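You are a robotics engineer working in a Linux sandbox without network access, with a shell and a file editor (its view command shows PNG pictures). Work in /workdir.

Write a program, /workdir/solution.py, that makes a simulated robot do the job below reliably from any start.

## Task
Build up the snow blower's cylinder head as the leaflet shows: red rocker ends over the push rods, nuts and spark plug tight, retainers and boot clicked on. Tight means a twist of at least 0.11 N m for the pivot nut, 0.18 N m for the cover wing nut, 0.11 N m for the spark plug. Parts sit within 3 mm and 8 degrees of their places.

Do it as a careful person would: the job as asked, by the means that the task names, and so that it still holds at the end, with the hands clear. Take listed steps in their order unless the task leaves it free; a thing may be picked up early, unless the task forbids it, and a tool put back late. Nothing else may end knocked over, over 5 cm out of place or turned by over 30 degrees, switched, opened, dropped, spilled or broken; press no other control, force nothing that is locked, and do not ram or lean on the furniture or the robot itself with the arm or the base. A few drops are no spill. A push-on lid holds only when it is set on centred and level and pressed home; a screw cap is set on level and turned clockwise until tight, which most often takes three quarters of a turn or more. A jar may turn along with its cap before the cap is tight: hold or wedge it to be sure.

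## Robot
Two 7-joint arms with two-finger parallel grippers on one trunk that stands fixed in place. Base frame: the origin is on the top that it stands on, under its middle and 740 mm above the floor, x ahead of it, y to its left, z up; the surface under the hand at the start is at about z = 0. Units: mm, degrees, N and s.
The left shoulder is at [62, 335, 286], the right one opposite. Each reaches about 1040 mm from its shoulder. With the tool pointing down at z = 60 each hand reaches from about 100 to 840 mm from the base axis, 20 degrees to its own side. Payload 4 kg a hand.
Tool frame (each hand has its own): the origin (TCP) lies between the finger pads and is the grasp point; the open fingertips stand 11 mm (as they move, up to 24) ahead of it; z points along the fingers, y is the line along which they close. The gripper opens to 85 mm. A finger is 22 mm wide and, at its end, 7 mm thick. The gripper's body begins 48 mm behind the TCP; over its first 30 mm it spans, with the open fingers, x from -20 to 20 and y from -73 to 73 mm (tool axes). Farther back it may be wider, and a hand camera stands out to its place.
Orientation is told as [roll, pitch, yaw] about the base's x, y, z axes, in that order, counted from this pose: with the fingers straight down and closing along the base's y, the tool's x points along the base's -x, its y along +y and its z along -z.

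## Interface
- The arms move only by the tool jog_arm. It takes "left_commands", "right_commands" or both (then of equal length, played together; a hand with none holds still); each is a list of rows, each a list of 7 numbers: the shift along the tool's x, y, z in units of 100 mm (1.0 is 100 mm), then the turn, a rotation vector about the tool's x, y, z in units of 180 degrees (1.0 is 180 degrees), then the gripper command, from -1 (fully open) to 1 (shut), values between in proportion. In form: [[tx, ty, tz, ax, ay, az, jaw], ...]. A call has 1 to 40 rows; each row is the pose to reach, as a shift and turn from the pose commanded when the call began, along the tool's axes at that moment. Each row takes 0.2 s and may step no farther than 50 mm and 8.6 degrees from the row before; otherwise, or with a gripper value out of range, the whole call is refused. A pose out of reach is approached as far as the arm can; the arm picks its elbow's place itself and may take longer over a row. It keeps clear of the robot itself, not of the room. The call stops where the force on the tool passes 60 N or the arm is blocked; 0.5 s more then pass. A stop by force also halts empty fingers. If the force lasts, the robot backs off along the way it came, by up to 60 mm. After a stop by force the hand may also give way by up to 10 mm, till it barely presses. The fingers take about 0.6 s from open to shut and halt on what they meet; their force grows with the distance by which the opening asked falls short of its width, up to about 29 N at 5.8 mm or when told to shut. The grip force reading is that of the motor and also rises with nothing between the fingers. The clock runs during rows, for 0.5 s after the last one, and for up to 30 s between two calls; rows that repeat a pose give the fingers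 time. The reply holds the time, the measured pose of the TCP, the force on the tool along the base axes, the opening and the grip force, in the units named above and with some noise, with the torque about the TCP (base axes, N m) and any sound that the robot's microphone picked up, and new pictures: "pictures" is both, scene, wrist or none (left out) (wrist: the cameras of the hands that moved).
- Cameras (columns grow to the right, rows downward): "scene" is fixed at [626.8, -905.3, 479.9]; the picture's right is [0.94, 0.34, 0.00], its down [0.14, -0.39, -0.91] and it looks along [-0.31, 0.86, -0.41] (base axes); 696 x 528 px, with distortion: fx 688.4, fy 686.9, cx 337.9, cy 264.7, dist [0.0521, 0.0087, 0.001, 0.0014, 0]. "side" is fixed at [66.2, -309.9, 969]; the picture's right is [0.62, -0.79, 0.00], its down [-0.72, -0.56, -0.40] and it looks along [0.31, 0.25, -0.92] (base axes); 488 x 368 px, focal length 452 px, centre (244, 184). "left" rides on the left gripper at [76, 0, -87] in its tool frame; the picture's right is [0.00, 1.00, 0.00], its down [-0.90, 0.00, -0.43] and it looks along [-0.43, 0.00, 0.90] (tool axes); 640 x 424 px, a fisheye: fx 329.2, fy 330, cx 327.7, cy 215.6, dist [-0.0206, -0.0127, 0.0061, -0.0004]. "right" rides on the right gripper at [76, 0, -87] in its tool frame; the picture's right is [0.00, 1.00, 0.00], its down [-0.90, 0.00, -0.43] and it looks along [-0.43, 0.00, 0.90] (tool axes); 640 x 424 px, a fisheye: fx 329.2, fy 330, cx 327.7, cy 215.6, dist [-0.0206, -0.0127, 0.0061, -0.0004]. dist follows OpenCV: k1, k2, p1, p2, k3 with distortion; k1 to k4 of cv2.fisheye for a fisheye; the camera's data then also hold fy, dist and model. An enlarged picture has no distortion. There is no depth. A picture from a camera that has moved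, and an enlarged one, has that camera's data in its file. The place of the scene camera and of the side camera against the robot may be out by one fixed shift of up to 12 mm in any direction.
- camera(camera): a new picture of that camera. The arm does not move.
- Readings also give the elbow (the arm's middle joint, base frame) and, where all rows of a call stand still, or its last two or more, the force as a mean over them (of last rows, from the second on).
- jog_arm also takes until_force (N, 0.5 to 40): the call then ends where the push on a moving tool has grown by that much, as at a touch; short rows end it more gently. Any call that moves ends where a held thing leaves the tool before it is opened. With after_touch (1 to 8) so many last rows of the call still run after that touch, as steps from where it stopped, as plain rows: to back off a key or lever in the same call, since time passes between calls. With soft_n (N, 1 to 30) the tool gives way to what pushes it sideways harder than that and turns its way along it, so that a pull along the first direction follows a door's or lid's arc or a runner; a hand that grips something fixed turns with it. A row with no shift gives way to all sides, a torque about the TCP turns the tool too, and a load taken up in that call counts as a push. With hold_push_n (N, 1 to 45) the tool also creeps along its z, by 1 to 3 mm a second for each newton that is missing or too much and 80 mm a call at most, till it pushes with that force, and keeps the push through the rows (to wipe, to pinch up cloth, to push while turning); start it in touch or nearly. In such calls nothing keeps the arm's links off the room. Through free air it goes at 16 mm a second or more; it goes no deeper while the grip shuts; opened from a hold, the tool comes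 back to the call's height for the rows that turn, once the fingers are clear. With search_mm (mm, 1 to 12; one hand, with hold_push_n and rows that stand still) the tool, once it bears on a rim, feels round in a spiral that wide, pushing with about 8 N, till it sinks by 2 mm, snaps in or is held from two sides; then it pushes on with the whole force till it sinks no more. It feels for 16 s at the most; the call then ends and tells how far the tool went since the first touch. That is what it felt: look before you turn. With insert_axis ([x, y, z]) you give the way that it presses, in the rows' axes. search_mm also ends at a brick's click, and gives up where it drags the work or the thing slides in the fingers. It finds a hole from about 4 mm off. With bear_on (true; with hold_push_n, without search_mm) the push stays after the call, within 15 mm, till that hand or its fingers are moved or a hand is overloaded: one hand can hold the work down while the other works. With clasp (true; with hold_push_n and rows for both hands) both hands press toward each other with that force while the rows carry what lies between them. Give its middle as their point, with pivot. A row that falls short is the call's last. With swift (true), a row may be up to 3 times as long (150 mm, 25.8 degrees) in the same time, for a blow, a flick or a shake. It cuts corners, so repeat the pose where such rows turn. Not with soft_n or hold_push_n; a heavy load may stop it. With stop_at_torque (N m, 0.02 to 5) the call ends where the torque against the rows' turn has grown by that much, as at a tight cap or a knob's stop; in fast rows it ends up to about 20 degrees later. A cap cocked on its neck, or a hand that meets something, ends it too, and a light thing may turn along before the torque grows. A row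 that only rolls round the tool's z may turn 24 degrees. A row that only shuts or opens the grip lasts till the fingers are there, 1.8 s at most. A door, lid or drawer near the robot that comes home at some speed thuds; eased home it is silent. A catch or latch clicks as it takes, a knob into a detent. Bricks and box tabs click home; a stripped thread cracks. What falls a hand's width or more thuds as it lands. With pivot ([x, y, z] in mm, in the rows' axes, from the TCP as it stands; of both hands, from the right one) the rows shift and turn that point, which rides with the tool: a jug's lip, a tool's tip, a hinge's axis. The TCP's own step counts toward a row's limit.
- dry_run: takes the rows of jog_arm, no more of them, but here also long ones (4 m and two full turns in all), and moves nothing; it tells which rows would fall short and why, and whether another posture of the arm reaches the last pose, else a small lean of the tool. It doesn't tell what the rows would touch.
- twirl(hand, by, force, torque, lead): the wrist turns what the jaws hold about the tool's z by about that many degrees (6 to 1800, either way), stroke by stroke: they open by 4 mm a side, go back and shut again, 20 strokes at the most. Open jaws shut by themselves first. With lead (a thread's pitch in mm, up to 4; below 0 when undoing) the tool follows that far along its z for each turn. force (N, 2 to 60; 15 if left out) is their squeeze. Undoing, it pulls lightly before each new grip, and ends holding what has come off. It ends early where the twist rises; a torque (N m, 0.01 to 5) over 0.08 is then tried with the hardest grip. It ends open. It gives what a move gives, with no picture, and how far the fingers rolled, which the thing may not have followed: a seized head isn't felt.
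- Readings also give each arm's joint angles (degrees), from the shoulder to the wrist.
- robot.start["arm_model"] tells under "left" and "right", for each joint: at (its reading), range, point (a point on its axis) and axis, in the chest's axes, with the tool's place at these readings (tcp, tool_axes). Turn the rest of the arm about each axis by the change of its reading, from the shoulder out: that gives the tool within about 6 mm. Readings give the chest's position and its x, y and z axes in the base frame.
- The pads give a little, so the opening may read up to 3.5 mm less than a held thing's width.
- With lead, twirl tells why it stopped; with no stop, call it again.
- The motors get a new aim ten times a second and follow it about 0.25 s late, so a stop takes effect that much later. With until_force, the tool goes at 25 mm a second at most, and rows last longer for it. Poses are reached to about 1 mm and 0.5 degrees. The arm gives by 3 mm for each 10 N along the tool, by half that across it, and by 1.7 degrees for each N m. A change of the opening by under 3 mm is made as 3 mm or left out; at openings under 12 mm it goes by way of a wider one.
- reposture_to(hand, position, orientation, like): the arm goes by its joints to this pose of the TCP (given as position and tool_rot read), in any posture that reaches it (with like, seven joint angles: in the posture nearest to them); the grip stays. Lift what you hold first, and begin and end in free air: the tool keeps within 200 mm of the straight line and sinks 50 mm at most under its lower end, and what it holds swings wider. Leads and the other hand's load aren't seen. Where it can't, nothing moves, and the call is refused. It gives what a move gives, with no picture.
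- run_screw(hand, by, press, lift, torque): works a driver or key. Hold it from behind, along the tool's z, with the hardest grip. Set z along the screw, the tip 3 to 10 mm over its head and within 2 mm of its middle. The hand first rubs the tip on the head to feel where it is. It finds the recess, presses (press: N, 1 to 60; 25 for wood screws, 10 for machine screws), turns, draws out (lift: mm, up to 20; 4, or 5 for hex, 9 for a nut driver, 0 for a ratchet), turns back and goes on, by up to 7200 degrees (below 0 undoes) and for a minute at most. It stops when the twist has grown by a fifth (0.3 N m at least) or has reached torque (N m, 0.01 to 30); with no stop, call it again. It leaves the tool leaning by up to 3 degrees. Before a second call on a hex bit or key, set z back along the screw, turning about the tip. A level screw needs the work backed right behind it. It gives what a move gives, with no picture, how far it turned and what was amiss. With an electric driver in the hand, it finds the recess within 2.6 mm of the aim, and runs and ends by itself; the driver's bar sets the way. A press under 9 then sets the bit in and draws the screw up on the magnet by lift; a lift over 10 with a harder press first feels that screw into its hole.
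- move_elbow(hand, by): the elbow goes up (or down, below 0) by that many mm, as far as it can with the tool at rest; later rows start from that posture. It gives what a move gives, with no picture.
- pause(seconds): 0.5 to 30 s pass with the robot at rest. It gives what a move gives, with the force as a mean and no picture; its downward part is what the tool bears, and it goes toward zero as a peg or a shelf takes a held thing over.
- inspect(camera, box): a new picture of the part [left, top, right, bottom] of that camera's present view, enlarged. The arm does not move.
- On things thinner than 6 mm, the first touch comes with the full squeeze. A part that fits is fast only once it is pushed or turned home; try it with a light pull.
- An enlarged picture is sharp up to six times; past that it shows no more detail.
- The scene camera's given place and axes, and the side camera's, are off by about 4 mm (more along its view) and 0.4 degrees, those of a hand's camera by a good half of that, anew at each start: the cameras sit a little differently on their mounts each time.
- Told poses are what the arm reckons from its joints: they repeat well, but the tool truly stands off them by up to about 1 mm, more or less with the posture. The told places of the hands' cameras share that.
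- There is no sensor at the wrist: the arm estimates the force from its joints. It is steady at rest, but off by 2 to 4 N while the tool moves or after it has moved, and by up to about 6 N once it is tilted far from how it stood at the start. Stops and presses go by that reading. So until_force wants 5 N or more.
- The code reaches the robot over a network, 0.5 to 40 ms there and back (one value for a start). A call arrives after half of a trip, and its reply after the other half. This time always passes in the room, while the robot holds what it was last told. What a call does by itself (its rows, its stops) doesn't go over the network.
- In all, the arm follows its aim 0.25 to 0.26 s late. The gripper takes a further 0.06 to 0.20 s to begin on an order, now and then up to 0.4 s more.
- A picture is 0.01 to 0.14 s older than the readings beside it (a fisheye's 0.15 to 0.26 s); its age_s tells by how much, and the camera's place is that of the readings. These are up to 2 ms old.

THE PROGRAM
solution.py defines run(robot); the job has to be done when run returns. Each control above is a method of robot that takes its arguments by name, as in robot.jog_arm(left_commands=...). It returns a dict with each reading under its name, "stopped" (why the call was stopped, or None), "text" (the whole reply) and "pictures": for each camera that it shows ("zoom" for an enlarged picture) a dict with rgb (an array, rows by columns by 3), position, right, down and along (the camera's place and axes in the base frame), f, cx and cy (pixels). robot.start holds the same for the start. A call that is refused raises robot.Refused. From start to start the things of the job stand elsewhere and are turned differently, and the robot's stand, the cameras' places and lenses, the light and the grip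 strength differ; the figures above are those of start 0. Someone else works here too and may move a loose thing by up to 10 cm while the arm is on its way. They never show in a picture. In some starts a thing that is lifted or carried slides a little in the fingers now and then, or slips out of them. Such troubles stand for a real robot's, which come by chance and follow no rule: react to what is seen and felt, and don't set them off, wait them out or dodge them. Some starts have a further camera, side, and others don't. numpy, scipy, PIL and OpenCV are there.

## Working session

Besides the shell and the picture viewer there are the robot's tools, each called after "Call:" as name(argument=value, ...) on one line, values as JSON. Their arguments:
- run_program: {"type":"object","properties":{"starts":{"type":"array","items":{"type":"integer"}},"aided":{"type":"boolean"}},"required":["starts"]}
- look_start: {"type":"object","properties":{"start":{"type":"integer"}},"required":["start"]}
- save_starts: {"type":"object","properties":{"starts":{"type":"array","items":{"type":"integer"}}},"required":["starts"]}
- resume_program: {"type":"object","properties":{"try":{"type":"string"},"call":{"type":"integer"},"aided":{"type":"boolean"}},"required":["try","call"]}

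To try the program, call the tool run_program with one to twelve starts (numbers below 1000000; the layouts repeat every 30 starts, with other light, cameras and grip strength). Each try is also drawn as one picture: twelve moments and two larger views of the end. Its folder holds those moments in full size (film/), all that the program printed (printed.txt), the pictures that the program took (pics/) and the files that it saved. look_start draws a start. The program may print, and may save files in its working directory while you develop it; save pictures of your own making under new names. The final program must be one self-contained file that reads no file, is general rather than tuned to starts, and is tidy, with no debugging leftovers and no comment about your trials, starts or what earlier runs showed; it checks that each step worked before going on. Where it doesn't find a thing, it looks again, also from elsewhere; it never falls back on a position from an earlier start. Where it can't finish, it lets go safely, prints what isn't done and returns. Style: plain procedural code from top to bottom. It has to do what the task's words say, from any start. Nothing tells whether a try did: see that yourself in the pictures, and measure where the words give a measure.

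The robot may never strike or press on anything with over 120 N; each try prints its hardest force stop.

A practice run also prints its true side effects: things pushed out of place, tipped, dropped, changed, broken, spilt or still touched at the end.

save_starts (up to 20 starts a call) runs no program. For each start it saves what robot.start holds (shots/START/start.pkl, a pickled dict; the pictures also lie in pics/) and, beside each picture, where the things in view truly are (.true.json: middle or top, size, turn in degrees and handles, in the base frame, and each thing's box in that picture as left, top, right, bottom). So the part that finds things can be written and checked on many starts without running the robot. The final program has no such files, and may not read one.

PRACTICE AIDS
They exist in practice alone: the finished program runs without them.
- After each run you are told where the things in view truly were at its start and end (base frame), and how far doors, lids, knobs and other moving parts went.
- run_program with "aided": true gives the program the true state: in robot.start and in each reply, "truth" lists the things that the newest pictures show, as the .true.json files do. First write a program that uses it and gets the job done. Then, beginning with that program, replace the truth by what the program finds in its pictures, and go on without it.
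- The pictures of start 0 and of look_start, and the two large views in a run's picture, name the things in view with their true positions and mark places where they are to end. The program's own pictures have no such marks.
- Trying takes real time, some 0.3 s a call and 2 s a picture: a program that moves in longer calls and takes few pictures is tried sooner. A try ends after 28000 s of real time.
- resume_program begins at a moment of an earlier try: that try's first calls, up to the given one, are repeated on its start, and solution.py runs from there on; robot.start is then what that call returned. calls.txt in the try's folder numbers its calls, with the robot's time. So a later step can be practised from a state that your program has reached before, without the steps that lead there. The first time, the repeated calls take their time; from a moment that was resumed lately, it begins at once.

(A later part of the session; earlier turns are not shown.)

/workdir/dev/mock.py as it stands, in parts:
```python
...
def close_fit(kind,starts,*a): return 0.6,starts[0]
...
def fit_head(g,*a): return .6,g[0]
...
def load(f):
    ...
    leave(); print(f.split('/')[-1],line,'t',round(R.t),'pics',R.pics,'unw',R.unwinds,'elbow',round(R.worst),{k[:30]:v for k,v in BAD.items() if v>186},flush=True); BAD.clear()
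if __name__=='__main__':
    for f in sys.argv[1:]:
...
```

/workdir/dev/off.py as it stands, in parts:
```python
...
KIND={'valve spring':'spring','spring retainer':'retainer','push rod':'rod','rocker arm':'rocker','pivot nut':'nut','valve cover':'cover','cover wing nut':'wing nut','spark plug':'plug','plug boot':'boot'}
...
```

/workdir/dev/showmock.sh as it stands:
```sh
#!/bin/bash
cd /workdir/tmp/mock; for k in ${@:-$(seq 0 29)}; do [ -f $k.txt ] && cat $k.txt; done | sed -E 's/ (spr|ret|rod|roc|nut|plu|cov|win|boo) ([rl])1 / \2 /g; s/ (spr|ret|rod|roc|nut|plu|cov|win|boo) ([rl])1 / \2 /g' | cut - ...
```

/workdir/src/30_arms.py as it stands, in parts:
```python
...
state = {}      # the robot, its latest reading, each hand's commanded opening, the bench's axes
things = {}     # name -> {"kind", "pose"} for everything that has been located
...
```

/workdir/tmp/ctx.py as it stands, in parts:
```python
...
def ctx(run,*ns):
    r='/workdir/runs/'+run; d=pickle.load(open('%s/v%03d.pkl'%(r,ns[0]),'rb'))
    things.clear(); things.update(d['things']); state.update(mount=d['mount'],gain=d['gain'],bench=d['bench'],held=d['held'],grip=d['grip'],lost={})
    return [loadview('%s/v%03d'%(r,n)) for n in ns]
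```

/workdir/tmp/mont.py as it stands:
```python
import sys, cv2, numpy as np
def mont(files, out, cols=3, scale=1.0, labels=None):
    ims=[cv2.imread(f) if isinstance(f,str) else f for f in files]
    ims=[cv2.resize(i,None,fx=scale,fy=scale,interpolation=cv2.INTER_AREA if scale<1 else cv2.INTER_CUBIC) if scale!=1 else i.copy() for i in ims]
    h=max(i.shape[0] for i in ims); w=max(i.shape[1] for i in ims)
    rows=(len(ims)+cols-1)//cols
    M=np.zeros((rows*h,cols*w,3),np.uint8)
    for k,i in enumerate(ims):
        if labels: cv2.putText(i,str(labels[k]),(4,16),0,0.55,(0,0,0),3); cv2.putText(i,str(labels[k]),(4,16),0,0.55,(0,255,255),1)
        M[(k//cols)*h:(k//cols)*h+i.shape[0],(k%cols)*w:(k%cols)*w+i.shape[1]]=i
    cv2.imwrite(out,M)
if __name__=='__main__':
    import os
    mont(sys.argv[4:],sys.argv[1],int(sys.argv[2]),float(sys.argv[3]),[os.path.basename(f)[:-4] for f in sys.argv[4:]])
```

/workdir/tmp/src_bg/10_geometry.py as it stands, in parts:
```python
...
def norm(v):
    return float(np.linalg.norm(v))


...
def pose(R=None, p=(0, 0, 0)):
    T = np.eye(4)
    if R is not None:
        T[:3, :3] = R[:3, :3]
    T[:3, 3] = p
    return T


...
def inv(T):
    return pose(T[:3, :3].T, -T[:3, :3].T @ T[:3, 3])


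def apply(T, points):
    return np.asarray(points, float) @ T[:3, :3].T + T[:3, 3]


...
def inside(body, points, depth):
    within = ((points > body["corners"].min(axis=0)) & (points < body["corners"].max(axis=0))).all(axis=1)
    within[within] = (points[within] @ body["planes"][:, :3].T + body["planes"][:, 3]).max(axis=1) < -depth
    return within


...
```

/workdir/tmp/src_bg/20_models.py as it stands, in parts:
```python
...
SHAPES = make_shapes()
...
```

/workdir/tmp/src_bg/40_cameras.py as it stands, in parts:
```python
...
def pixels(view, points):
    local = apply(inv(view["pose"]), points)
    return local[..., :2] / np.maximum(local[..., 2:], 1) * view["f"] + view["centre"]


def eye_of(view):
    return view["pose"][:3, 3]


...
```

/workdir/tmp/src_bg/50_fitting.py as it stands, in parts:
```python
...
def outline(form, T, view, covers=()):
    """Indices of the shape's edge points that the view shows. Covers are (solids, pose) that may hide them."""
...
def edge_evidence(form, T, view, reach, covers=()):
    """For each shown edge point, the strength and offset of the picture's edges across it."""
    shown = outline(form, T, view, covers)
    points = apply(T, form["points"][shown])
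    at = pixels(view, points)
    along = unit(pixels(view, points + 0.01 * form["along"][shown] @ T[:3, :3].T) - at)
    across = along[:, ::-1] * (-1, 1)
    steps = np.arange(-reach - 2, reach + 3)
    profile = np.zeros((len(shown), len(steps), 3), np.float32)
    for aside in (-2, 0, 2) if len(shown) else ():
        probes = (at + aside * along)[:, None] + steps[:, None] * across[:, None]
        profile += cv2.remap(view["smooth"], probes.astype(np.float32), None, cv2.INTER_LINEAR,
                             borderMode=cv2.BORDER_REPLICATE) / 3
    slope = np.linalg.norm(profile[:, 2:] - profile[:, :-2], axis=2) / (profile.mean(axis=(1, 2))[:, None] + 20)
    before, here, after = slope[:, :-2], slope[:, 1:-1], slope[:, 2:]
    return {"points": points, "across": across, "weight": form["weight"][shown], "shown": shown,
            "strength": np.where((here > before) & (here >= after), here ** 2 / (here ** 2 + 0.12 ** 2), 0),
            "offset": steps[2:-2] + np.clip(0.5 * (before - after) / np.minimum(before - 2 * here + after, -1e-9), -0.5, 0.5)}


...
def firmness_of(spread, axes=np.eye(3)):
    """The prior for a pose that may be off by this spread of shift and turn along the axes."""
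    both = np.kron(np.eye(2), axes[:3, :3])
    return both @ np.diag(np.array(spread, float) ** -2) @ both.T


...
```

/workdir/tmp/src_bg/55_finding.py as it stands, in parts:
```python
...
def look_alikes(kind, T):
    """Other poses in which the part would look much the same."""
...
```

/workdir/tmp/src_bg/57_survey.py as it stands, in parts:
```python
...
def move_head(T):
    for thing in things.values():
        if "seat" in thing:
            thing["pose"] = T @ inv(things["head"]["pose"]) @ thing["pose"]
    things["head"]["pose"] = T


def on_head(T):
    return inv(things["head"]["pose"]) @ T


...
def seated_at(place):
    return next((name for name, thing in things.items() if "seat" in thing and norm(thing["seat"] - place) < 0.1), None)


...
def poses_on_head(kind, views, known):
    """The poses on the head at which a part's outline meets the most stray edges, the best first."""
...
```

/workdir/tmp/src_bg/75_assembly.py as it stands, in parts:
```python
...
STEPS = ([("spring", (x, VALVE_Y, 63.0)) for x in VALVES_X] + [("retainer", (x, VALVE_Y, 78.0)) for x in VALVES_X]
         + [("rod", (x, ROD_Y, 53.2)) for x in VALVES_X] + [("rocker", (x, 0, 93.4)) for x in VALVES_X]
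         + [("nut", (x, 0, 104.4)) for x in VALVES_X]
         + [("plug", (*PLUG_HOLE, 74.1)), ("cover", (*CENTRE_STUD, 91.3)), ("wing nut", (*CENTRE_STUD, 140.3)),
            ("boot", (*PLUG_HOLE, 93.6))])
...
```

```bash
cd /workdir; cat src/75_assembly.py src/79_run.py dev/rec.py dev/full.py
```

```text
# --------------------------------------------------------------------------------------
# Fitting the parts to the head
# --------------------------------------------------------------------------------------

# Each step of the leaflet: the part's kind, and its middle's place on the head once it is fitted.
STEPS = ([("spring", (x, VALVE_Y, 63.0)) for x in VALVES_X] + [("retainer", (x, VALVE_Y, 78.0)) for x in VALVES_X]
         + [("rod", (x, ROD_Y, 53.2)) for x in VALVES_X] + [("rocker", (x, 0, 93.4)) for x in VALVES_X]
         + [("nut", (x, 0, 104.4)) for x in VALVES_X]
         + [("plug", (*PLUG_HOLE, 74.1)), ("cover", (*CENTRE_STUD, 91.3)), ("wing nut", (*CENTRE_STUD, 140.3)),
            ("boot", (*PLUG_HOLE, 93.6))])
# How high a part rests over its place before it is screwed or clicked on, and how far it slides to get there.
REST = {"retainer": 2.0, "nut": 5.2, "plug": 5.2, "wing nut": 6.6, "boot": 0.9}
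ENTRY = {"spring": 34, "retainer": 10, "rod": 32, "rocker": 23, "nut": 6, "plug": 7, "cover": 30, "wing nut": 7, "boot": 30}
# Where the fingers hold a threaded part: their tips' height on the head, the width held and the opening between strokes.
SPIN_GRIP = {"nut": (104.5, 16.6, 22), "plug": (78.0, 12, 20), "wing nut": (133.1, 16, 48)}
TIGHTEN_GRIP = {**SPIN_GRIP, "plug": (59.5, 20, 31)}
PITCH = {"nut": 1.0, "plug": 1.25, "wing nut": 1.0}
TIGHTEN_STEP = {"nut": 11, "plug": 3, "wing nut": 7}
# The twist is read with much noise, so the last five strokes have to reach both a peak and a sum (N m).
TIGHT = {"nut": (0.14, 0.35), "plug": (0.22, 0.4), "wing nut": (0.26, 0.4)}
# Where the fingertips bear on a part that clicks on, and their opening.
PRESS_GRIP = {"retainer": (82.0, 9), "boot": (113.6, 0)}


def seats_of(kind, place):
    yaws = {"rocker": (0,), "cover": (0, 180)}.get(kind, range(0, 360, 15))
    return [things["head"]["pose"] @ upright(*place[:2], place[2] + REST.get(kind, 0), yaw) for yaw in yaws]


def look_at_head(hand, place):
    """Renews the head's pose from where the hand stands."""
    view = snap(hand, apply(things["head"]["pose"], (place[0] / 2, place[1] / 2, DECK)), 120)
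    covers = fingers_in(view)
    if state["held"][hand]:
        covers.append((SHAPES[things[state["held"][hand]]["kind"]]["solids"], held_pose(hand)))
    match, T = fit_head([things["head"]["pose"]], [view], covers)
    log("head", round(match, 2), step_between(things["head"]["pose"], T), fit=("head", T, [view], covers))
    if match < 0.3:
        state["lost"]["head"] = things["head"]["pose"][:3, 3]
        raise Trouble("the cylinder head is not where it was seen")
    move_head(T)


def aim_for(hand, seat):
    """The tool pose that brings the held part to this pose on the head, turning a round part no more than needed."""
    goal = things["head"]["pose"] @ seat
    if things[state["held"][hand]]["kind"] in ROUND:
        now = held_pose(hand)
        goal = pose(turn_between(now[:3, 2], goal[:3, 2]) @ now[:3, :3], goal[:3, 3])
    return goal @ inv(state["grip"])


def line_up(hand, seat, opening):
    """Brings the held part from its hovering place to just over where it goes in."""
    name = state["held"][hand]
    look_in_hand(hand)
    look_at_head(hand, seat[:3, 3])
    goal = aim_for(hand, seat)
    room = finger_clearance(goal, max(finger_gap(hand), opening - 12), opening, obstacles([name], goal[:3, 3]))
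    log("line up", round(room, 1), round(angle(goal[:3, 2], -Z), 1))
    if room < 0.2 or reach_margin(hand, goal) < -3:
        raise Trouble("the %s has slid too far in the fingers" % things[name]["kind"])
    glide(hand, shifted(goal, Z * (ENTRY[things[name]["kind"]] + 3)), 6, 1)


def lower_in(hand, seat):
    """Lowers the held part to where it rests, feeling for the way in if it lands on a rim. Tells whether it got there."""
    def height():
        return on_head(held_pose(hand))[2, 3] - seat[2, 3]

    glide(hand, shifted(aim_for(hand, seat), -Z * 2.5), 2.5, 1, until_force=7)
    log("landed", round(height(), 2))
    things[state["held"][hand]]["sank"] = height() < 0.15
    if height() > 1.5:
        follow(hand, [tool_pose(hand)] * 3, hold_push_n=8, search_mm=3)
        log("searched", round(height(), 2))
    return height() < 2 and finger_gap(hand) > 2.5


def put_on(hand, place, plan):
    """Carries the held part to the head and lets go of it where it rests."""
    name, seat, opening = state["held"][hand], on_head(plan["pose"]), plan["opening"]
    hover = ENTRY[things[name]["kind"]] + 12
    goal = aim = on_head(plan["way"][-1])
    travel(hand, shifted(plan["way"][-1], Z * max(hover, CRUISE + hang(hand) - goal[2, 3])), hang(hand))
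    look_at_head(hand, place)
    for _ in range(3):
        if not glide(hand, shifted(things["head"]["pose"] @ aim, Z * hover), 25, 2):
            break
        line_up(hand, seat, opening)
        aim = on_head(aim_for(hand, seat))
        if lower_in(hand, seat):
            let_go(hand, opening)
            things[name]["seat"] = np.array(place)
            rise(hand, 35)
            return
        rise(hand, hover - (on_head(held_pose(hand))[2, 3] - seat[2, 3]))
    raise Trouble("the %s did not go on" % things[name]["kind"])


def shows_red_end(T, views):
    cap = apply(T, (0, ROD_Y, 6) + PROBES[None] / 4)
    log("red", [round(float(sampled(colour_maps(view)["red"], view, cap).mean()), 2) for view in views])
    return any(sampled(colour_maps(view)["red"], view, cap).mean() > 0.25 for view in views)


def fit_on_seat(name, views, covers):
    """The edge match and the pose of a part that should be on or over its seat."""
    thing = things[name]
    T, flipped = on_head(thing["pose"]), thing["pose"][2, 2] < 0
    T = pose(turn_between(T[:3, 2], -Z if flipped else Z) @ T[:3, :3], (*thing["seat"][:2], max(T[2, 3], thing["seat"][2])))
    spins = (0, -20, 20) if thing["kind"] in ("plug", "wing nut") else (0,)
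    starts = [things["head"]["pose"] @ shifted(T, Z * lift) @ upright(0, 0, 0, spin) for lift in (0, 3) for spin in spins]
    match, T = close_fit(thing["kind"], starts, views, firmness_of((0.4, 0.4, 3, 1, 1, 10)), covers, 2.5)
    return match * (thing["kind"] != "rocker" or shows_red_end(T, views)), T


def check_on_seat(hand, name, thorough=False):
    """Looks at a part that was put on the head, from more sides if in doubt. Gives its height over its place."""
    thing = things[name]
    look_at_head(hand, thing["seat"])
    size = SHAPES[thing["kind"]]["radius"] + 16
    views = [snap(hand, thing["pose"][:3, 3], size)]
    covers = fingers_in(views[0]) + neighbours(name)
    match, T = fit_on_seat(name, views, covers)
    if match < 0.3 or thorough:
        log("doubt", round(match, 2), fit=(thing["kind"], T, views, covers))
        rise(hand, 45)
        views, covers = look_at(hand, thing["pose"][:3, 3], size, 170 + size, 2, list(things)), neighbours(name)
        match, T = fit_on_seat(name, views, covers) if views else (match, T)
    off = on_head(T)[:3, 3] - thing["seat"]
    log("on seat", name, round(match, 2), off, round(angle(T[:3, 2], Z), 1), round(yaw_of(on_head(T))), fit=(thing["kind"], T, views, covers))
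    if match < 0.22 or norm(off[:2]) > 2.5:
        thing["doubts"] = thing.get("doubts", 0) + 1
        if thing["doubts"] > (3 if thing.get("started") else 1):
            forget(name, T[:3, 3])
        state["lost"]["head"] = things["head"]["pose"][:3, 3]
        raise Trouble("the %s is not on its seat" % thing["kind"])
    thing["pose"] = T
    return off[2]


def turning_range(hand, name, tips, narrow, wide):
    """The TCP's point for fingertips at this height over the part, and the highest and lowest free wrist angle there."""
    point = apply(things["head"]["pose"], (*things[name]["seat"][:2], tips + fingertip(narrow)))
    cloud = obstacles([name], point, 300)
    near = cloud[np.linalg.norm(cloud - point, axis=1) < 130]
    runs = [[]]
    for roll in range(148, -149, -4):
        T = rolled(hand, point, -Z, roll)
        if within_reach(hand, T) and palm_clearance(T, cloud) > 6 and finger_clearance(T, narrow, wide, near) > 1.2:
            runs[-1].append(roll)
        else:
            runs.append([])
    now = roll_of(hand, tool_pose(hand))
    run = max(runs, key=lambda run: len(run) and len(run) + 3 - abs(now - np.mean(run)) / 90)
    if not run:
        raise Trouble("the %s hand has no room at the %s" % (hand, things[name]["kind"]))
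    return point, run[0], run[-1]


def roll_by(hand, degrees, pace, **stop):
    """Rolls the wrist clockwise about the axis that it was last told, which a gripped part may have pulled it off."""
    turns = np.linspace(0, degrees, int(np.ceil(abs(degrees) / pace)) + 1).tolist()
    rows = [[0, 0, 0, 0, 0, angle_so_far / 180, jaw_of(hand)] for angle_so_far in turns + turns[-1:]]
    control("jog_arm", **{hand + "_commands": rows}, **stop)


def roll_to(hand, point, roll):
    """Rolls the wrist to this angle where it stands, and ends over the point."""
    roll_by(hand, roll_of(hand, tool_pose(hand)) - roll, ROLL_STEP)
    if norm(tool_pose(hand)[:3, 3] - point) > 1.1 or angle(tool_pose(hand)[:3, 2], -Z) > 1:
        glide(hand, rolled(hand, point, -Z, roll), rest=1)


def reach_down(hand, point, roll, opening, high, low):
    """Brings the open fingers round a part on the head."""
    here = tool_pose(hand)
    if (norm(here[:3, 3] - point) < 3 and angle(here[:3, 2], -Z) < 2 and low - 4 < roll_of(hand, here) < high + 4
            and abs(state["opening"][hand] - opening) < 1):
        return
    if here[2, 3] < point[2] + 22:
        rise(hand, point[2] + 24 - here[2, 3])
    T = rolled(hand, point, -Z, roll)
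    travel(hand, shifted(T, Z * max(24, min(60, tool_pose(hand)[2, 3] - point[2]))), opening=opening)
    glide(hand, shifted(T, Z * 12), 15)
    glide(hand, T, 5, 1, until_force=9)
    if norm(tool_pose(hand)[:3, 3] - point) > 2.5:
        raise Trouble("the fingers did not get down beside the part")


def stroke(hand, point, start, by, opening, pace, **stop):
    """Grips, turns clockwise and lets go. Gives the twist at the end, and how far the hand turned."""
    roll_to(hand, point, start)
    state["opening"][hand] = 0
    roll_by(hand, by, pace, **stop)
    loaded, turned, gap = state["reading"][hand + "_torque"][2], start - roll_of(hand, tool_pose(hand)), finger_gap(hand)
    set_opening(hand, opening)
    log("stroke", round(start), round(by), round(turned), gap, round(loaded - state["reading"][hand + "_torque"][2], 2))
    if gap < 2.5:
        raise Trouble("there is nothing between the fingers")
    return loaded - state["reading"][hand + "_torque"][2], turned


def square_on(hand, name, point, high, phase, period):
    """The highest wrist angle at which the fingers stand square to the part's wings or flats."""
    roll = roll_of(hand, pose(turn(Z * (yaw_of(things[name]["pose"]) + phase)) @ DOWN, point))
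    return high - (high - roll) % period


def note_turn(name, degrees):
    thing = things[name]
    thing["pose"] = pose(turn(-Z * degrees) @ thing["pose"][:3, :3],
                         thing["pose"][:3, 3] - Z * PITCH[thing["kind"]] * degrees / 360)


def spin(hand, name, degrees):
    """Runs the part down its thread by quick strokes. Tells whether the twist stopped them."""
    kind = things[name]["kind"]
    tips, width, opening = SPIN_GRIP[kind]
    point, high, low = turning_range(hand, name, tips, width, opening)
    log("range", high, low)
    winged = kind == "wing nut"
    reach_down(hand, point, square_on(hand, name, point, high, 0, 180) if winged else high, opening, high, low)
    while degrees > 0:
        start = square_on(hand, name, point, high, 0, 180) if winged else high
        by = min(start - low, 270)
        if by < 20:
            raise Trouble("the %s hand cannot turn the %s" % (hand, kind))
        turned = stroke(hand, point, start, by, opening, ROLL_STEP, **{"stop_at_torque": 0.3} if winged else {})[1]
        note_turn(name, turned)
        if turned < by - 8:
            return True
        degrees -= by
    return False


def tighten(hand, name, twists):
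    """Turns on by short, slow strokes and notes their twists. Tells whether these rose far enough."""
    kind = things[name]["kind"]
    tips, width, opening = TIGHTEN_GRIP[kind]
    point, high, low = turning_range(hand, name, tips, width, opening)
    roll = {"plug": square_on(hand, name, point, high, 30, 60), "wing nut": square_on(hand, name, point, high, 0, 180),
            "nut": high}[kind]
    log("range", high, low, roll)
    reach_down(hand, point, roll, opening, high, low)
    for _ in range(9):
        twist, turned = stroke(hand, point, roll, TIGHTEN_STEP[kind], opening, 2)
        twists.append(twist)
        if max(twists[-5:]) > TIGHT[kind][0] and sum(twists[-5:]) > TIGHT[kind][1]:
            return True
        roll -= TIGHTEN_STEP[kind]
        note_turn(name, turned)
        if roll - TIGHTEN_STEP[kind] < low - 4:
            break
    return False


def screw_on(hand, name):
    kind = things[name]["kind"]
    height, stopped, twists = check_on_seat(hand, name), False, []
    if not things[name].get("started"):
        if kind == "nut" and height < 2 and check_on_seat(hand, name, True) < 2:
            del things[name]["seat"]
            raise Trouble("the nut has slid down its stud without taking the thread")
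        things[name]["started"], height = True, REST[kind]
    idle_rounds = 0
    while height > 0.4 and idle_rounds < (1 if height < 1.5 else 3):
        stopped = spin(hand, name, min(height / PITCH[kind] * 360, 720))
        before, height = height, check_on_seat(hand, name)
        idle_rounds += height > before - 0.3
    if height > 1.5:
        raise Trouble("the %s does not go down its thread" % kind)
    for _ in range(4):
        if not stopped:
            spin(hand, name, 300 if kind == "plug" else 160)
            check_on_seat(hand, name)
        if tighten(hand, name, twists):
            return
        stopped = sum(twists[-5:]) > TIGHT[kind][1] / 2
    raise Trouble("the %s does not get tight" % kind)


def click_on(hand, name):
    """Presses the part home. A retainer's looks don't tell its way up: one that sinks deep or twice fails to click is turned over."""
    thing, kind = things[name], things[name]["kind"]
    check_on_seat(hand, name)
    top, gap = PRESS_GRIP[kind]
    point, high, low = turning_range(hand, name, top, gap, gap)
    T = rolled(hand, point, -Z, np.clip(roll_of(hand, tool_pose(hand)), min(low + 8, high), max(high - 8, low)))
    travel(hand, shifted(T, Z * 30), opening=gap)
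    set_opening(hand, gap)
    glide(hand, shifted(T, Z * 6), 12, 1)
    for depth in (6, 8, 10):
        if not state["clicked"]:
            glide(hand, shifted(T, -Z * depth), 1.5, 2)
            log("press", depth, tool_force(hand), state["clicked"])
    rise(hand, 32)
    set_opening(hand, 36)
    check_on_seat(hand, name)
    if not state["clicked"]:
        if kind == "retainer":
            del thing["seat"]
            thing["jammed"] = not (thing["sank"] or thing.get("jammed"))
            thing["pose"] = thing["pose"] @ (np.eye(4) if thing["jammed"] else FLIP)
        raise Trouble("the %s did not click on" % kind)


def fasten(name):
    """Screws or clicks the part on, if it is of that kind, and checks it."""
    hand, kind, middle = state["hand"], things[name]["kind"], things[name]["pose"][:3, 3]
    if norm(tool_pose(hand)[:3, 3] - middle) > SHAPES[kind]["radius"] + 65:
        hand = hand_for(middle)
        activate(hand)
        point, high, low = turning_range(hand, name, middle[2] + SHAPES[kind]["radius"] + 25, 30, 30)
        travel(hand, rolled(hand, point, -Z, (high + low) / 2), opening=30)
    if kind in PITCH:
        screw_on(hand, name)
    elif kind in PRESS_GRIP:
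        click_on(hand, name)
    elif check_on_seat(hand, name) > 2.2 and check_on_seat(hand, name, True) > 2.2:
        del things[name]["seat"]
        raise Trouble("the %s is not down on its seat" % kind)


def next_move(kind, place):
    """A loose part of this kind and the plan for its next move toward the place. With no plan, it has been pushed instead."""
    if not loose_parts([kind]):
        search_for([kind])
    names = sorted(loose_parts([kind]), key=lambda name: (len(things[name]["failed"]), name != state.get("last")))
    names = [name for name in names if lowest(kind, things[name]["pose"]) > 18] or names
    if not names:
        raise Trouble("no %s was found" % kind)
    for name in names:
        examine(name)
        plan = plan_move(name, seats_of(kind, place), [state["hand"], other(state["hand"])])
        log("PLAN", name, plan and (plan["hand"], plan["moves"], plan["grasp"]["pose"][:3].ravel(), round(plan["pick"]["room"], 1), round(plan["place"]["room"], 1)))
        if plan:
            state["last"] = name
            return name, plan
    for name in names:
        shove = plan_push(name, HANDS)
        log("PUSH", name, shove and (shove[0], shove[1][-1][:3].ravel(), shove[2][:3, 3]))
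        if shove:
            push(name, *shove)
            return name, None
        things[name]["failed"] = []
    raise Trouble("there is no way to grasp the %s" % kind)


def fit_part(kind, place):
    """Brings a part of this kind to its place, by way of the bench if it has to be turned, and fastens it there."""
    for _ in range(8):
        if seated_at(place):
            return fasten(seated_at(place))
        name, plan = next_move(kind, place)
        if plan:
            pick_up(name, plan)
            if plan["place"]["seated"]:
                state["clicked"] = False
                put_on(plan["hand"], place, plan["place"])
            else:
                set_down(plan["hand"], plan["place"])
    raise Trouble("the %s could not be turned the right way" % kind)


def recover():
    """Gets the working hand empty and clear after a step went wrong, and finds the head again if it was moved."""
    hand = state["hand"]
    follow(hand, [tool_pose(hand)] * 3)
    if state["held"][hand] and finger_gap(hand) < 2.5:
        forget(state["held"][hand], tool_pose(hand)[:3, 3])
        state["held"][hand] = None
    withdraw(hand)
    if "head" in state["lost"] and state["held"][hand]:
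        find_head_again(hand)
    if state["held"][hand]:
        put_aside(hand)
    if "head" in state["lost"]:
        find_head_again(hand)
    search_for(list(state["lost"]))


def do_step(kind, place):
    """Tries a step of the leaflet until it has worked. Gives what stood in the way, if it never did."""
    trouble = None
    for _ in range(8):
        try:
            if trouble:
                recover()
            return fit_part(kind, place)
        except (Trouble, state["robot"].Refused) as error:
            trouble = str(error)
            log("TROUBLE", trouble)
    return trouble


def leave():
    """Sets down what is held and raises the hand."""
    hand = state["hand"]
    withdraw(hand)
    if state["held"][hand] and finger_gap(hand) > 2.5:
        put_aside(hand)
    travel(hand, ready_pose(hand))


def run(robot):
    begin(robot)
    done = 0
    try:
        survey_bench()
        search_for(list(COUNTS))
        for kind, place in STEPS:
            trouble = do_step(kind, place)
            if trouble:
                raise Trouble(trouble)
            done += 1
    except (Trouble, robot.Refused) as error:
        print("Not finished: %s. Still to be fitted: %s." % (error, ", ".join(kind for kind, _ in STEPS[done:])))
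    try:
        leave()
    except (Trouble, robot.Refused) as error:
        print("The hand could not be drawn back: %s." % error)
    if done == len(STEPS):
        print("The cylinder head is built up.")


# ---- development only
import pickle, time
DBG={'n':0,'t0':time.time(),'tag':''}
_make_view=make_view
def make_view(picture,hand,tool,gap):
    v=_make_view(picture,hand,tool,gap); DBG['n']+=1; v['id']=DBG['n']
    name='v%03d'%DBG['n']; cv2.imwrite(name+'.png',picture['rgb'][:,:,::-1])
    pickle.dump(dict(pic={k:x for k,x in picture.items() if k!='rgb'},hand=hand,tool=tool,gap=gap,tag=DBG['tag'],grip=state.get('grip'),held=dict(state['held']),gain=state.get('gain'),mount=dict(state['mount']),clock=state['reading'].get('clock'),
        things={k:{a:b for a,b in t.items() if a!='views'} for k,t in things.items()},bench=state.get('bench'),truth=DBG.get('truth')),open(name+'.pkl','wb'))
    return v
LOG=open('log.txt','w',buffering=1)
def log(*a,fit=None):
    print(*a,file=LOG)
    if fit:
        kind,T,views,covers=fit
        for v in views:
            im=v['rgb'][:,:,::-1].copy(); sh=SHAPES[kind]
            for p in pixels(v,apply(T,sh['points'][outline(sh,T,v,covers)])): cv2.circle(im,tuple(np.round(p*8).astype(int).tolist()),9,(0,255,0),-1,cv2.LINE_AA,3)
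            cv2.imwrite('o%03d.jpg'%v['id'],im)
            d=pickle.load(open('v%03d.pkl'%v['id'],'rb')); d['fit']=(kind,T); pickle.dump(d,open('v%03d.pkl'%v['id'],'wb'))
np.set_printoptions(precision=2,suppress=True,linewidth=220)
_control=control
def control(name,**kw):
    DBG['calls']=DBG.get('calls',0)+1
    if time.time()-DBG['t0']>4500: raise RuntimeError('dev time cap')
    try: r=_control(name,**kw)
    except Exception as e:
        log('#%d'%DBG['calls'],name,'REFUSED',e); raise
    if r.get('truth'): DBG['truth']=r['truth']
    h=kw.get('hand') or kw.get('camera') or ('left' if 'left_commands' in kw else 'right' if 'right_commands' in kw else state['hand'])
    ex=[l for l in r['text'].split('\n') if not l.startswith(('clock','left_','right_','chest ','stops so far','hardest press')) and 'times; it has' not in l and 'joints allow a turn' not in l]
    opt={k:(len(v) if k.endswith('commands') else v) for k,v in kw.items() if k not in('hand','camera','box')}
    if name=='inspect': log('#%d'%DBG['calls'],'inspect -> v%03d'%(DBG['n']+1),DBG['tag'])
    elif h+'_position' in r: log('#%d'%DBG['calls'],name,h,opt,'t',r['clock'],'p',r[h+'_position'],'r',r[h+'_tool_rot'],'F',r[h+'_contact_force'],'T',r[h+'_torque'],'g',r[h+'_finger_gap'],r[h+'_grasp_force'],'q',[round(x) for x in r[h+'_joint angles']],[e.replace('the force on the tool changed by as much as was asked; the commanded pose now lies on the row\'s line, as far along as the tool got','TOUCH') for e in ex] or '')
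    else: log('#%d'%DBG['calls'],name,ex)
    return r
import base64, zlib
def checkpoint(tag):
    S={k:v for k,v in state.items() if k not in('robot','reading','lens')}
    S['lens']={h:{**{k:x for k,x in state['lens'][h].items() if k!='rgb'},'shape':state['lens'][h]['rgb'].shape} for h in HANDS}
    Th={k:{a:b for a,b in t.items() if a!='views'} for k,t in things.items()}
    pickle.dump((S,Th,DBG['calls'],DBG['n']),open('cp_%s.pkl'%tag,'wb')); log('CHECKPOINT',tag,DBG['calls'])
def restore(robot):
    S,Th,DBG['calls'],DBG['n']=pickle.loads(zlib.decompress(base64.b64decode(CP)))
    for h in HANDS: S['lens'][h]['rgb']=np.zeros(S['lens'][h].pop('shape'),np.uint8)
    state.clear(); state.update(S); things.clear(); things.update(Th); state.update(robot=robot,reading=robot.start)
_do_step=do_step
def do_step(kind,place):
    i=STEPS.index((kind,place)); DBG['tag']='%d %s'%(i,kind); state['step']=i; checkpoint(i); log('=====STEP',i,kind,'t',state['reading']['clock'],'real',round(time.time()-DBG['t0']))
    return _do_step(kind,place)
_run=run
def run(robot):
    import traceback
    try:
        if 'CP' in globals():
            restore(robot)
            for kind,place in STEPS[state['step']:globals().get('UPTO',14)]:
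                t=do_step(kind,place)
                if t: print('FAILED',t); break
            leave()
        else: _run(robot)
    except Exception: traceback.print_exc(); log(traceback.format_exc())
    print('real',round(time.time()-DBG['t0']),'cpu',round(time.process_time()),'views',DBG['n'],'troubles',sum('TROUBLE' in l for l in open('log.txt')))
```

```bash
cd /workdir; cat tmp/th.py; echo ----; cat tmp/td.py; echo ----; cat tmp/ctx.py; echo ----; cat dev/drop.py; cd tmp; OMP_NUM_THREADS=1 python3 td.py | head -80
```

```text
from ctx import *
V=ctx('023_start65',59,60)
for k in sys.argv[1:]:
    for n in list(things):
        if things[n]['kind']==k and 'seat' not in things[n]: del things[n]
    state['mistaken']=[]
    t=time.time(); note_parts_on_head(V,[k]); print(time.time()-t)
----
from ctx import *
import off
G=pickle.load(open('drops.pkl','rb'))
for i,g in enumerate(G):
    d=g[-1]; kind=d['tag'][5:]; H=d['things']['head']['pose']
    known=[t['pose'][:3,3] for t in d['things'].values() if t['kind']==kind]
    tr=[t for t in d['truth'] if KIND.get(t['name'])==kind and all(norm(k-t['centre'])>5 for k in known)]
    print(i,d['file'][18:-5],kind,[(apply(inv(H),t['centre']).round().astype(int).tolist(),t['tilt']) for t in tr],end=' | ')
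----
import sys; sys.path.insert(0,'/workdir/dev')
from off import *
def ctx(run,*ns):
    r='/workdir/runs/'+run; d=pickle.load(open('%s/v%03d.pkl'%(r,ns[0]),'rb'))
    things.clear(); things.update(d['things']); state.update(mount=d['mount'],gain=d['gain'],bench=d['bench'],held=d['held'],grip=d['grip'],lost={})
    return [loadview('%s/v%03d'%(r,n)) for n in ns]
----
def run(robot):
    import traceback
    begin(robot); rng=np.random.default_rng(int(abs(robot.start['left_position'][0]*10+robot.start['right_position'][1]*100)))
    try:
        survey_bench(); search_for(list(COUNTS))
        n=rng.choice([0,1,1,2])
        for i in [(),(0,),(0,1,4)][n]: do_step(*STEPS[i])
        kinds=list(rng.permutation(['spring','retainer','rod','rod','rocker','rocker','nut','plug','wing nut','boot']))
        for kind in kinds:
            if time.time()-DBG['t0']>1250: break
            if not loose_parts([kind]): continue
            try:
                name=loose_parts([kind])[0]; DBG['tag']='pick'
                place=[p for k,p in STEPS if k==kind][-1]
                plan=plan_move(name,seats_of(kind,place),[state['hand'],other(state['hand'])])
                if not plan: continue
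                pick_up(name,plan); hand=plan['hand']
                at=apply(things['head']['pose'],(rng.uniform(-60,60),rng.choice([-1,1])*rng.uniform(10,40),125+hang(hand)))
                cloud=obstacles([name]); T=None
                for up in (0,20,45):
                    for roll in (0,60,-60):
                        A=rolled(hand,at+Z*up,-Z,roll)
                        if T is None and within_reach(hand,A) and room_round(A,45,hang(hand),cloud)>4: T=A
                if T is None: T=rolled(hand,at+Z*60,-Z,0)
                travel(hand,T,hang(hand)); let_go(hand,45); forget(name,at); rise(hand,60)
                DBG['tag']='drop '+kind; log('DROP',kind,at)
                middle=things['head']['pose'][:3,3]
                views=look_at(hand,middle+60*Z,115,280,3,list(things))
                log('TRUTH',str(DBG.get('truth'))[:3000])
            except Trouble as e:
                log('TROUBLE',e)
                if state['held'][state['hand']]: break
                withdraw(state['hand'])
    except Exception: log(traceback.format_exc()); traceback.print_exc()
0 start100 retainer [([-36, 18, 56], 0)] | 1 start100 rocker [([46, -120, 7], 90)] | 2 start100 boot [([-37, -40, 66], 77)] | 3 start100 rod [([-12, -44, 61], 79)] | 4 start100 spring [([49, 24, 62], 90)] | 5 start100 rod [([-12, -44, 61], 79), ([-96, -133, 3], 90)] | 6 start100 wing nut [([7, 47, 66], 90)] | 7 start100 plug [([29, -39, 64], 84)] | 8 start100 rocker [([91, -120, 5], 177), ([49, -113, 7], 90)] | 9 start100 nut [([11, -18, 61], 90)] | 10 start106 rod [([-49, 15, 59], 83)] | 11 start106 plug [([-54, -24, 79], 57)] | 12 start106 rod [([-49, 15, 59], 83), ([-32, -18, 85], 0)] | 13 start106 rocker [([61, -17, 59], 154)] | 14 start106 spring [([42, 13, 63], 0)] | 15 start106 boot [([51, 31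, 62], 90)] | 16 start106 nut [([-167, -332, 7], 0), ([-13, 23, 61], 90)] | 17 start106 wing nut [([52, -1, 71], 53)] | 18 start108 boot [([7, -16, 68], 103)] | 19 start108 nut [([54, -27, 59], 0)] | 20 start108 wing nut [([-8, 18, 61], 180)] | 21 start108 spring [([30, 39, 125], 22)] | 22 start108 rocker [([-22, 37, 57], 177)] | 23 start108 retainer [([-30, 17, 63], 117)] | 24 start108 rod [([-18, -32, 68], 116)] | 25 start108 plug [([28, -1, 76], 48)] | 26 start108 rocker [([-24, 36, 57], 177), ([55, 170, 7], 0)] | 27 start108 rod [([-18, -32, 68], 116), ([-31, -24, 85], 0)] | 28 start109 rod [([-7, -11, 85], 0)] | 29 start109 retainer [([19, -21, 62], 155)] | 30 start109 nut [([-29, -24, 60], 90)] | 31 start109 boot [([-48, -24, 98], 77)] | 32 start109 rocker [([24, 33, 65], 99)] | 33 start109 rocker [([24, 33, 65], 99), ([67, 17, 60], 158)] | 34 start109 plug [([-19, 12, 80], 33)] | 35 start109 wing nut [([3, 26, 90], 40)] | 36 start112 rod [([-37, -21, 85], 2)] | 37 start119 boot [([22, 126, 10], 90)] | 38 start119 rod [([-27, -43, 55], 90)] | 39 start119 spring [([56, 20, 62], 90)] | 40 start119 rocker [([49, -17, 59], 168)] | 41 start119 plug [([-50, 35, 64], 107)] | 42 start119 wing nut [([136, -37, 9], 89)] | 43 start119 retainer [([-145, -44, 16], 180)] | 44 start119 rocker [([-22, 114, 7], 0), ([49, -17, 59], 168)] | 45 start119 nut [([-50, -16, 60], 90)] | 46 start119 rod [([-28, -42, 55], 90), ([46, -37, 85], 0)] | 47 start92 plug [([50, -17, 62], 92)] | 48 start92 boot [([10, 28, 67], 72)] | 49 start92 nut [([-33, 29, 59], 0)] | 50 start92 retainer [([-52, 30, 56], 0)] | 51 start92 spring [([49, -49, 63], 180)] | 52 start92 rocker [([48, 14, 61], 92)] | 53 start92 rod [([-32, 11, 55], 90)] | 54 start92 rod [([-32, 11, 55], 90), ([35, 90, 3], 90)] | 55 start92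 wing nut [([-18, -19, 61], 0)] | 56 start92 rocker [([48, 14, 61], 92), ([-112, -52, 5], 177)] | 57 start96 plug [([-24, 34, 63], 87)] | 58 start96 boot [([-21, 15, 88], 26)] | 59 start96 rod [([-8, -144, 3], 90)] | 60 start96 wing nut [([-132, -120, 24], 42)] | 61 start96 rod [([-8, -144, 3], 90), ([14, -34, 85], 2)] | 62 start96 rocker [([-60, -103, 7], 90)] | 63 start96 retainer [([-80, -316, 10], 36), ([-26, -33, 56], 0)] | 64 start99 retainer [([-58, 18, 63], 90)] | 65 start99 plug [([38, 0, 61], 98)] | 66 start99 boot [([-5, 23, 62], 90)] | 
```

```bash
cd /workdir; cat dev/off.py; cat > tmp/th2.py <<'E'
from ctx import *
import off, glob
G=pickle.load(open('drops.pkl','rb'))
def stray_match(kind,T,views,known,maps=None):
    form=SHAPES[kind]; covers=[(f['solids'],P) for f,P in known]
    conf=shown=full=0
    for view in views:
        per_mm=view['f']/norm(T[:3,3]-eye_of(view)); w=max(1.0,0.2*per_mm)
        e=edge_evidence(form,T,view,int(3*w),covers)
        good=(e["strength"]*np.exp(-0.5*(e["offset"]/w)**2)).max(axis=1) if len(e['points']) else np.zeros(0)
        if 'known' not in view:
            ke=[edge_evidence(f,P,view,1,[(g['solids'],Q) for g,Q in known if Q is not P]) for f,P in known]
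            view['known']=(np.concatenate([pixels(view,k['points']) for k in ke]),np.concatenate([k['across'] for k in ke]))
        at=pixels(view,e['points']); kp,ka=view['known']
        d=at[:,None]-kp[None]
        near=(np.abs((d*ka[None]).sum(2))<2.5)&(np.linalg.norm(d,axis=2)<2*per_mm)&(np.abs(e['across']@ka.T)>0.93)
        own=~near.any(axis=1)
        conf+=e['weight']@(good*own); shown+=e['weight']@own; full+=form['weight'][outline(form,T,view)].sum()
    return conf/(shown+3),conf/(full+3)
def depth_in(kind,T,known,drop=0):
    pts=apply(T,SHAPES[kind]['cloud'])-Z*drop
    return max([0]+[d for d in (0.3,1,2,3) for f,P in known for b in f['solids'] if inside(b,apply(inv(P),pts),d).any()])
def run_group(g,kind):
    d=g[-1]; run=d['file'].split('/')[-2]; ns=[int(x['file'].split('/')[-1][1:4]) for x in g]
    V=ctx(run,*ns); state['mistaken']=[]
    m,T=fit_head([things['head']['pose']],V); move_head(T)
    known=[(SHAPES[t['kind']],t['pose']) for n,t in things.items() if n=='head' or 'seat' in t]
    covers=[(f['solids'],P) for f,P in known]
    seats=[things["head"]["pose"]@pose(None,place) for step,place in STEPS if step==kind and not seated_at(place)]
    starts=poses_on_head(kind,V,known)[:16]+seats
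    fits=[close_fit(kind,[T],V,firmness_of((3,3,3,10,10,10)),covers) for T in starts]
    T=max(fits,key=lambda f:stray_match(kind,f[1],V,known)[1])[1]
    fits+=[close_fit(kind,[P],V,firmness_of((3,3,3,10,10,10)),covers) for P in look_alikes(kind,T)]
    out=[]
    for m,T in fits:
        tr=[(norm(T[:3,3]-t['centre']),KIND[t['name']]) for t in d['truth'] if t['name'] in KIND]
        same=min([x for x,k in tr if k==kind],default=99); anyd=min([x for x,k in tr],default=99)
        out.append((m,*stray_match(kind,T,V,known),depth_in(kind,T,known),depth_in(kind,T,known,3),same,anyd,*on_head(T)[:3,3]))
    return np.array(out)
if __name__=='__main__':
    part=int(sys.argv[1]); res={}
    for i,g in enumerate(G):
        if i%2!=part: continue
        kind=g[-1]['tag'][5:]; t=time.time()
        r=run_group(g,kind); res[i]=(kind,r)
        b=r[r[:,2].argmax()]; print(i,kind,np.round(b,2),'min same',r[:,5].min().round(1),round(time.time()-t),flush=True)
    pickle.dump(res,open('th2_%d.pkl'%part,'wb'))
E
cd tmp; export OMP_NUM_THREADS=1; ../dev/showmock.sh 15 16 21 10; timeout 200 python3 th2.py 0
```

```text
"""offline: the solution's code with recorded views"""
import sys,glob,pickle,os,time; sys.path.insert(0,'/workdir/tmp')
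from mont import mont
for _f in sorted(glob.glob('/workdir/src/*.py')): exec(compile(open(_f).read(),_f,'exec'))
np.set_printoptions(precision=2,suppress=True,linewidth=200)
RUNS=sorted(glob.glob('/workdir/runs/008_*'),key=lambda r:int(r.split('start')[1]))
def metas(run):
    out=[]
    for f in sorted(glob.glob(run+'/v*.pkl')):
        d=pickle.load(open(f,'rb')); d['file']=f[:-4]; out.append(d)
    return out
def reset(): state['mount']={h:np.zeros(6) for h in HANDS}
reset()
def loadview(d):
    if isinstance(d,str): d={**pickle.load(open(d+'.pkl','rb')),'file':d}
    v=make_view({**d['pic'],'rgb':cv2.imread(d['file']+'.png')[:,:,::-1].copy()},d['hand'],d['tool'],d['gap']); v['file']=d['file']; v['tag']=d['tag']; return v
def overlay(items,v,k=1,covers=(),crop=None):
    im=cv2.resize(v['rgb'][:,:,::-1],None,fx=k,fy=k,interpolation=cv2.INTER_CUBIC)
    for j,(sh,T) in enumerate(items):
        if isinstance(sh,str): sh=SHAPES[sh]
        for p in pixels(v,apply(T,sh['points'][outline(sh,T,v,covers)])): cv2.circle(im,tuple(np.round(((p+.5)*k-.5)*8).astype(int).tolist()),7,(0,255,0),-1,cv2.LINE_AA,3)
    if crop: m=im.shape[0]//2; c=int(m*crop); im=im[m-c:m+c,im.shape[1]//2-c:im.shape[1]//2+c]
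    return im

KIND={'valve spring':'spring','spring retainer':'retainer','push rod':'rod','rocker arm':'rocker','pivot nut':'nut','valve cover':'cover','cover wing nut':'wing nut','spark plug':'plug','plug boot':'boot'}
def col(v,P):
    uv=pixels(v,P).round().astype(int); ok=((uv>0)&(uv<np.array(v['rgb'].shape[1::-1])-1)).all(1); return v['smooth'][uv[ok,1],uv[ok,0]]
def setup(r):
    cal=pickle.load(open('/workdir/dev/cal.pkl','rb')); M=metas(r); th=[d for d in M if d['tag']=='calib'][0]['things']
    things.clear(); things.update({k:dict(t) for k,t in th.items() if 'tilt' not in t}); state['gain']={}
    things['head']['pose']=cal[r,'right'][1]
    g=np.array([(x,y,0) for x in np.linspace(-1,1,30) for y in np.linspace(-1,1,30)])
    for h in HANDS:
        state['mount'][h]=cal[r,h][0]
        c=np.concatenate([col(loadview(d),apply(cal[r,h][1],g*[80,55,0]+[0,0,52])) for d in M if d['hand']==h and d['tag']=='calib']); c=c[c.max(1)<240]
        state['gain'][h]=155/np.median(c,0)
    return M,{k:t for k,t in th.items() if 'tilt' in t}
def log(*a,fit=None): print(*a)
def bare():
    things.clear(); things['trunk']=dict(kind='trunk',pose=np.eye(4)); reset()
    for h in HANDS: things[h+' base']=dict(kind='arm base',pose=pose(None,shoulder(h)*[1,1,0]))
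15  r l l ret l2>l1>r3>r2>r1~ r r r roc r2>r1 nut r1[80] nut l3>r2>r1[80] plu r2>r1[296] r win r1[296] boo r3>r2>r1S t 1180 pics 186 unw 23 elbow 175 {}
0 retainer [  0.59   0.59   0.49   0.     2.     1.31   1.31 -36.89  17.95  56.61] min same 1.3 8
2 boot [  0.64   0.65   0.63   0.     1.     2.16   2.16 -37.52 -39.74  67.95] min same 1.0 10
4 spring [ 0.47  0.47  0.46  0.    2.    1.14  1.14 47.31 24.8  62.56] min same 0.6 8
6 wing nut [ 0.39  0.39  0.39  0.    2.   45.44  9.66 44.69 24.26 70.97] min same 43.7 22
8 rocker [  0.27   0.27   0.26   1.     3.   124.78  23.38  47.98   2.41  57.62] min same 93.4 34
10 rod [  0.45   0.44   0.37   0.3    3.     1.39   1.39 -49.99  14.42  57.7 ] min same 0.4 12
12 rod [  0.61   0.62   0.56   0.3    3.     0.7    0.7  -32.63 -18.24  84.48] min same 0.7 11
14 spring [ 0.52  0.52  0.43  1.    3.    1.38  1.38 41.5  12.61 61.67] min same 1.4 8
16 nut [ 0.51  0.51  0.5   0.    3.   53.83  2.96 39.49 12.31 61.18] min same 1.2 8
18 boot [  0.51   0.5    0.41   1.     3.     2.62   2.62   7.92 -16.59  65.44] min same 2.0 9
20 wing nut [ 0.52  0.51  0.42  0.    3.    1.    1.   -8.23 16.74 61.06] min same 1.0 15
22 rocker [  0.55   0.56   0.5    0.     2.     1.18   1.18 -22.59  35.92  57.48] min same 1.0 22
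24 rod [  0.74   0.7    0.49   0.     1.    60.82  60.82  -1.36 -69.32  22.93] min same 58.8 7
26 rocker [  0.61   0.62   0.56   0.     2.     0.7    0.7  -23.69  35.04  57.54] min same 0.7 23
```

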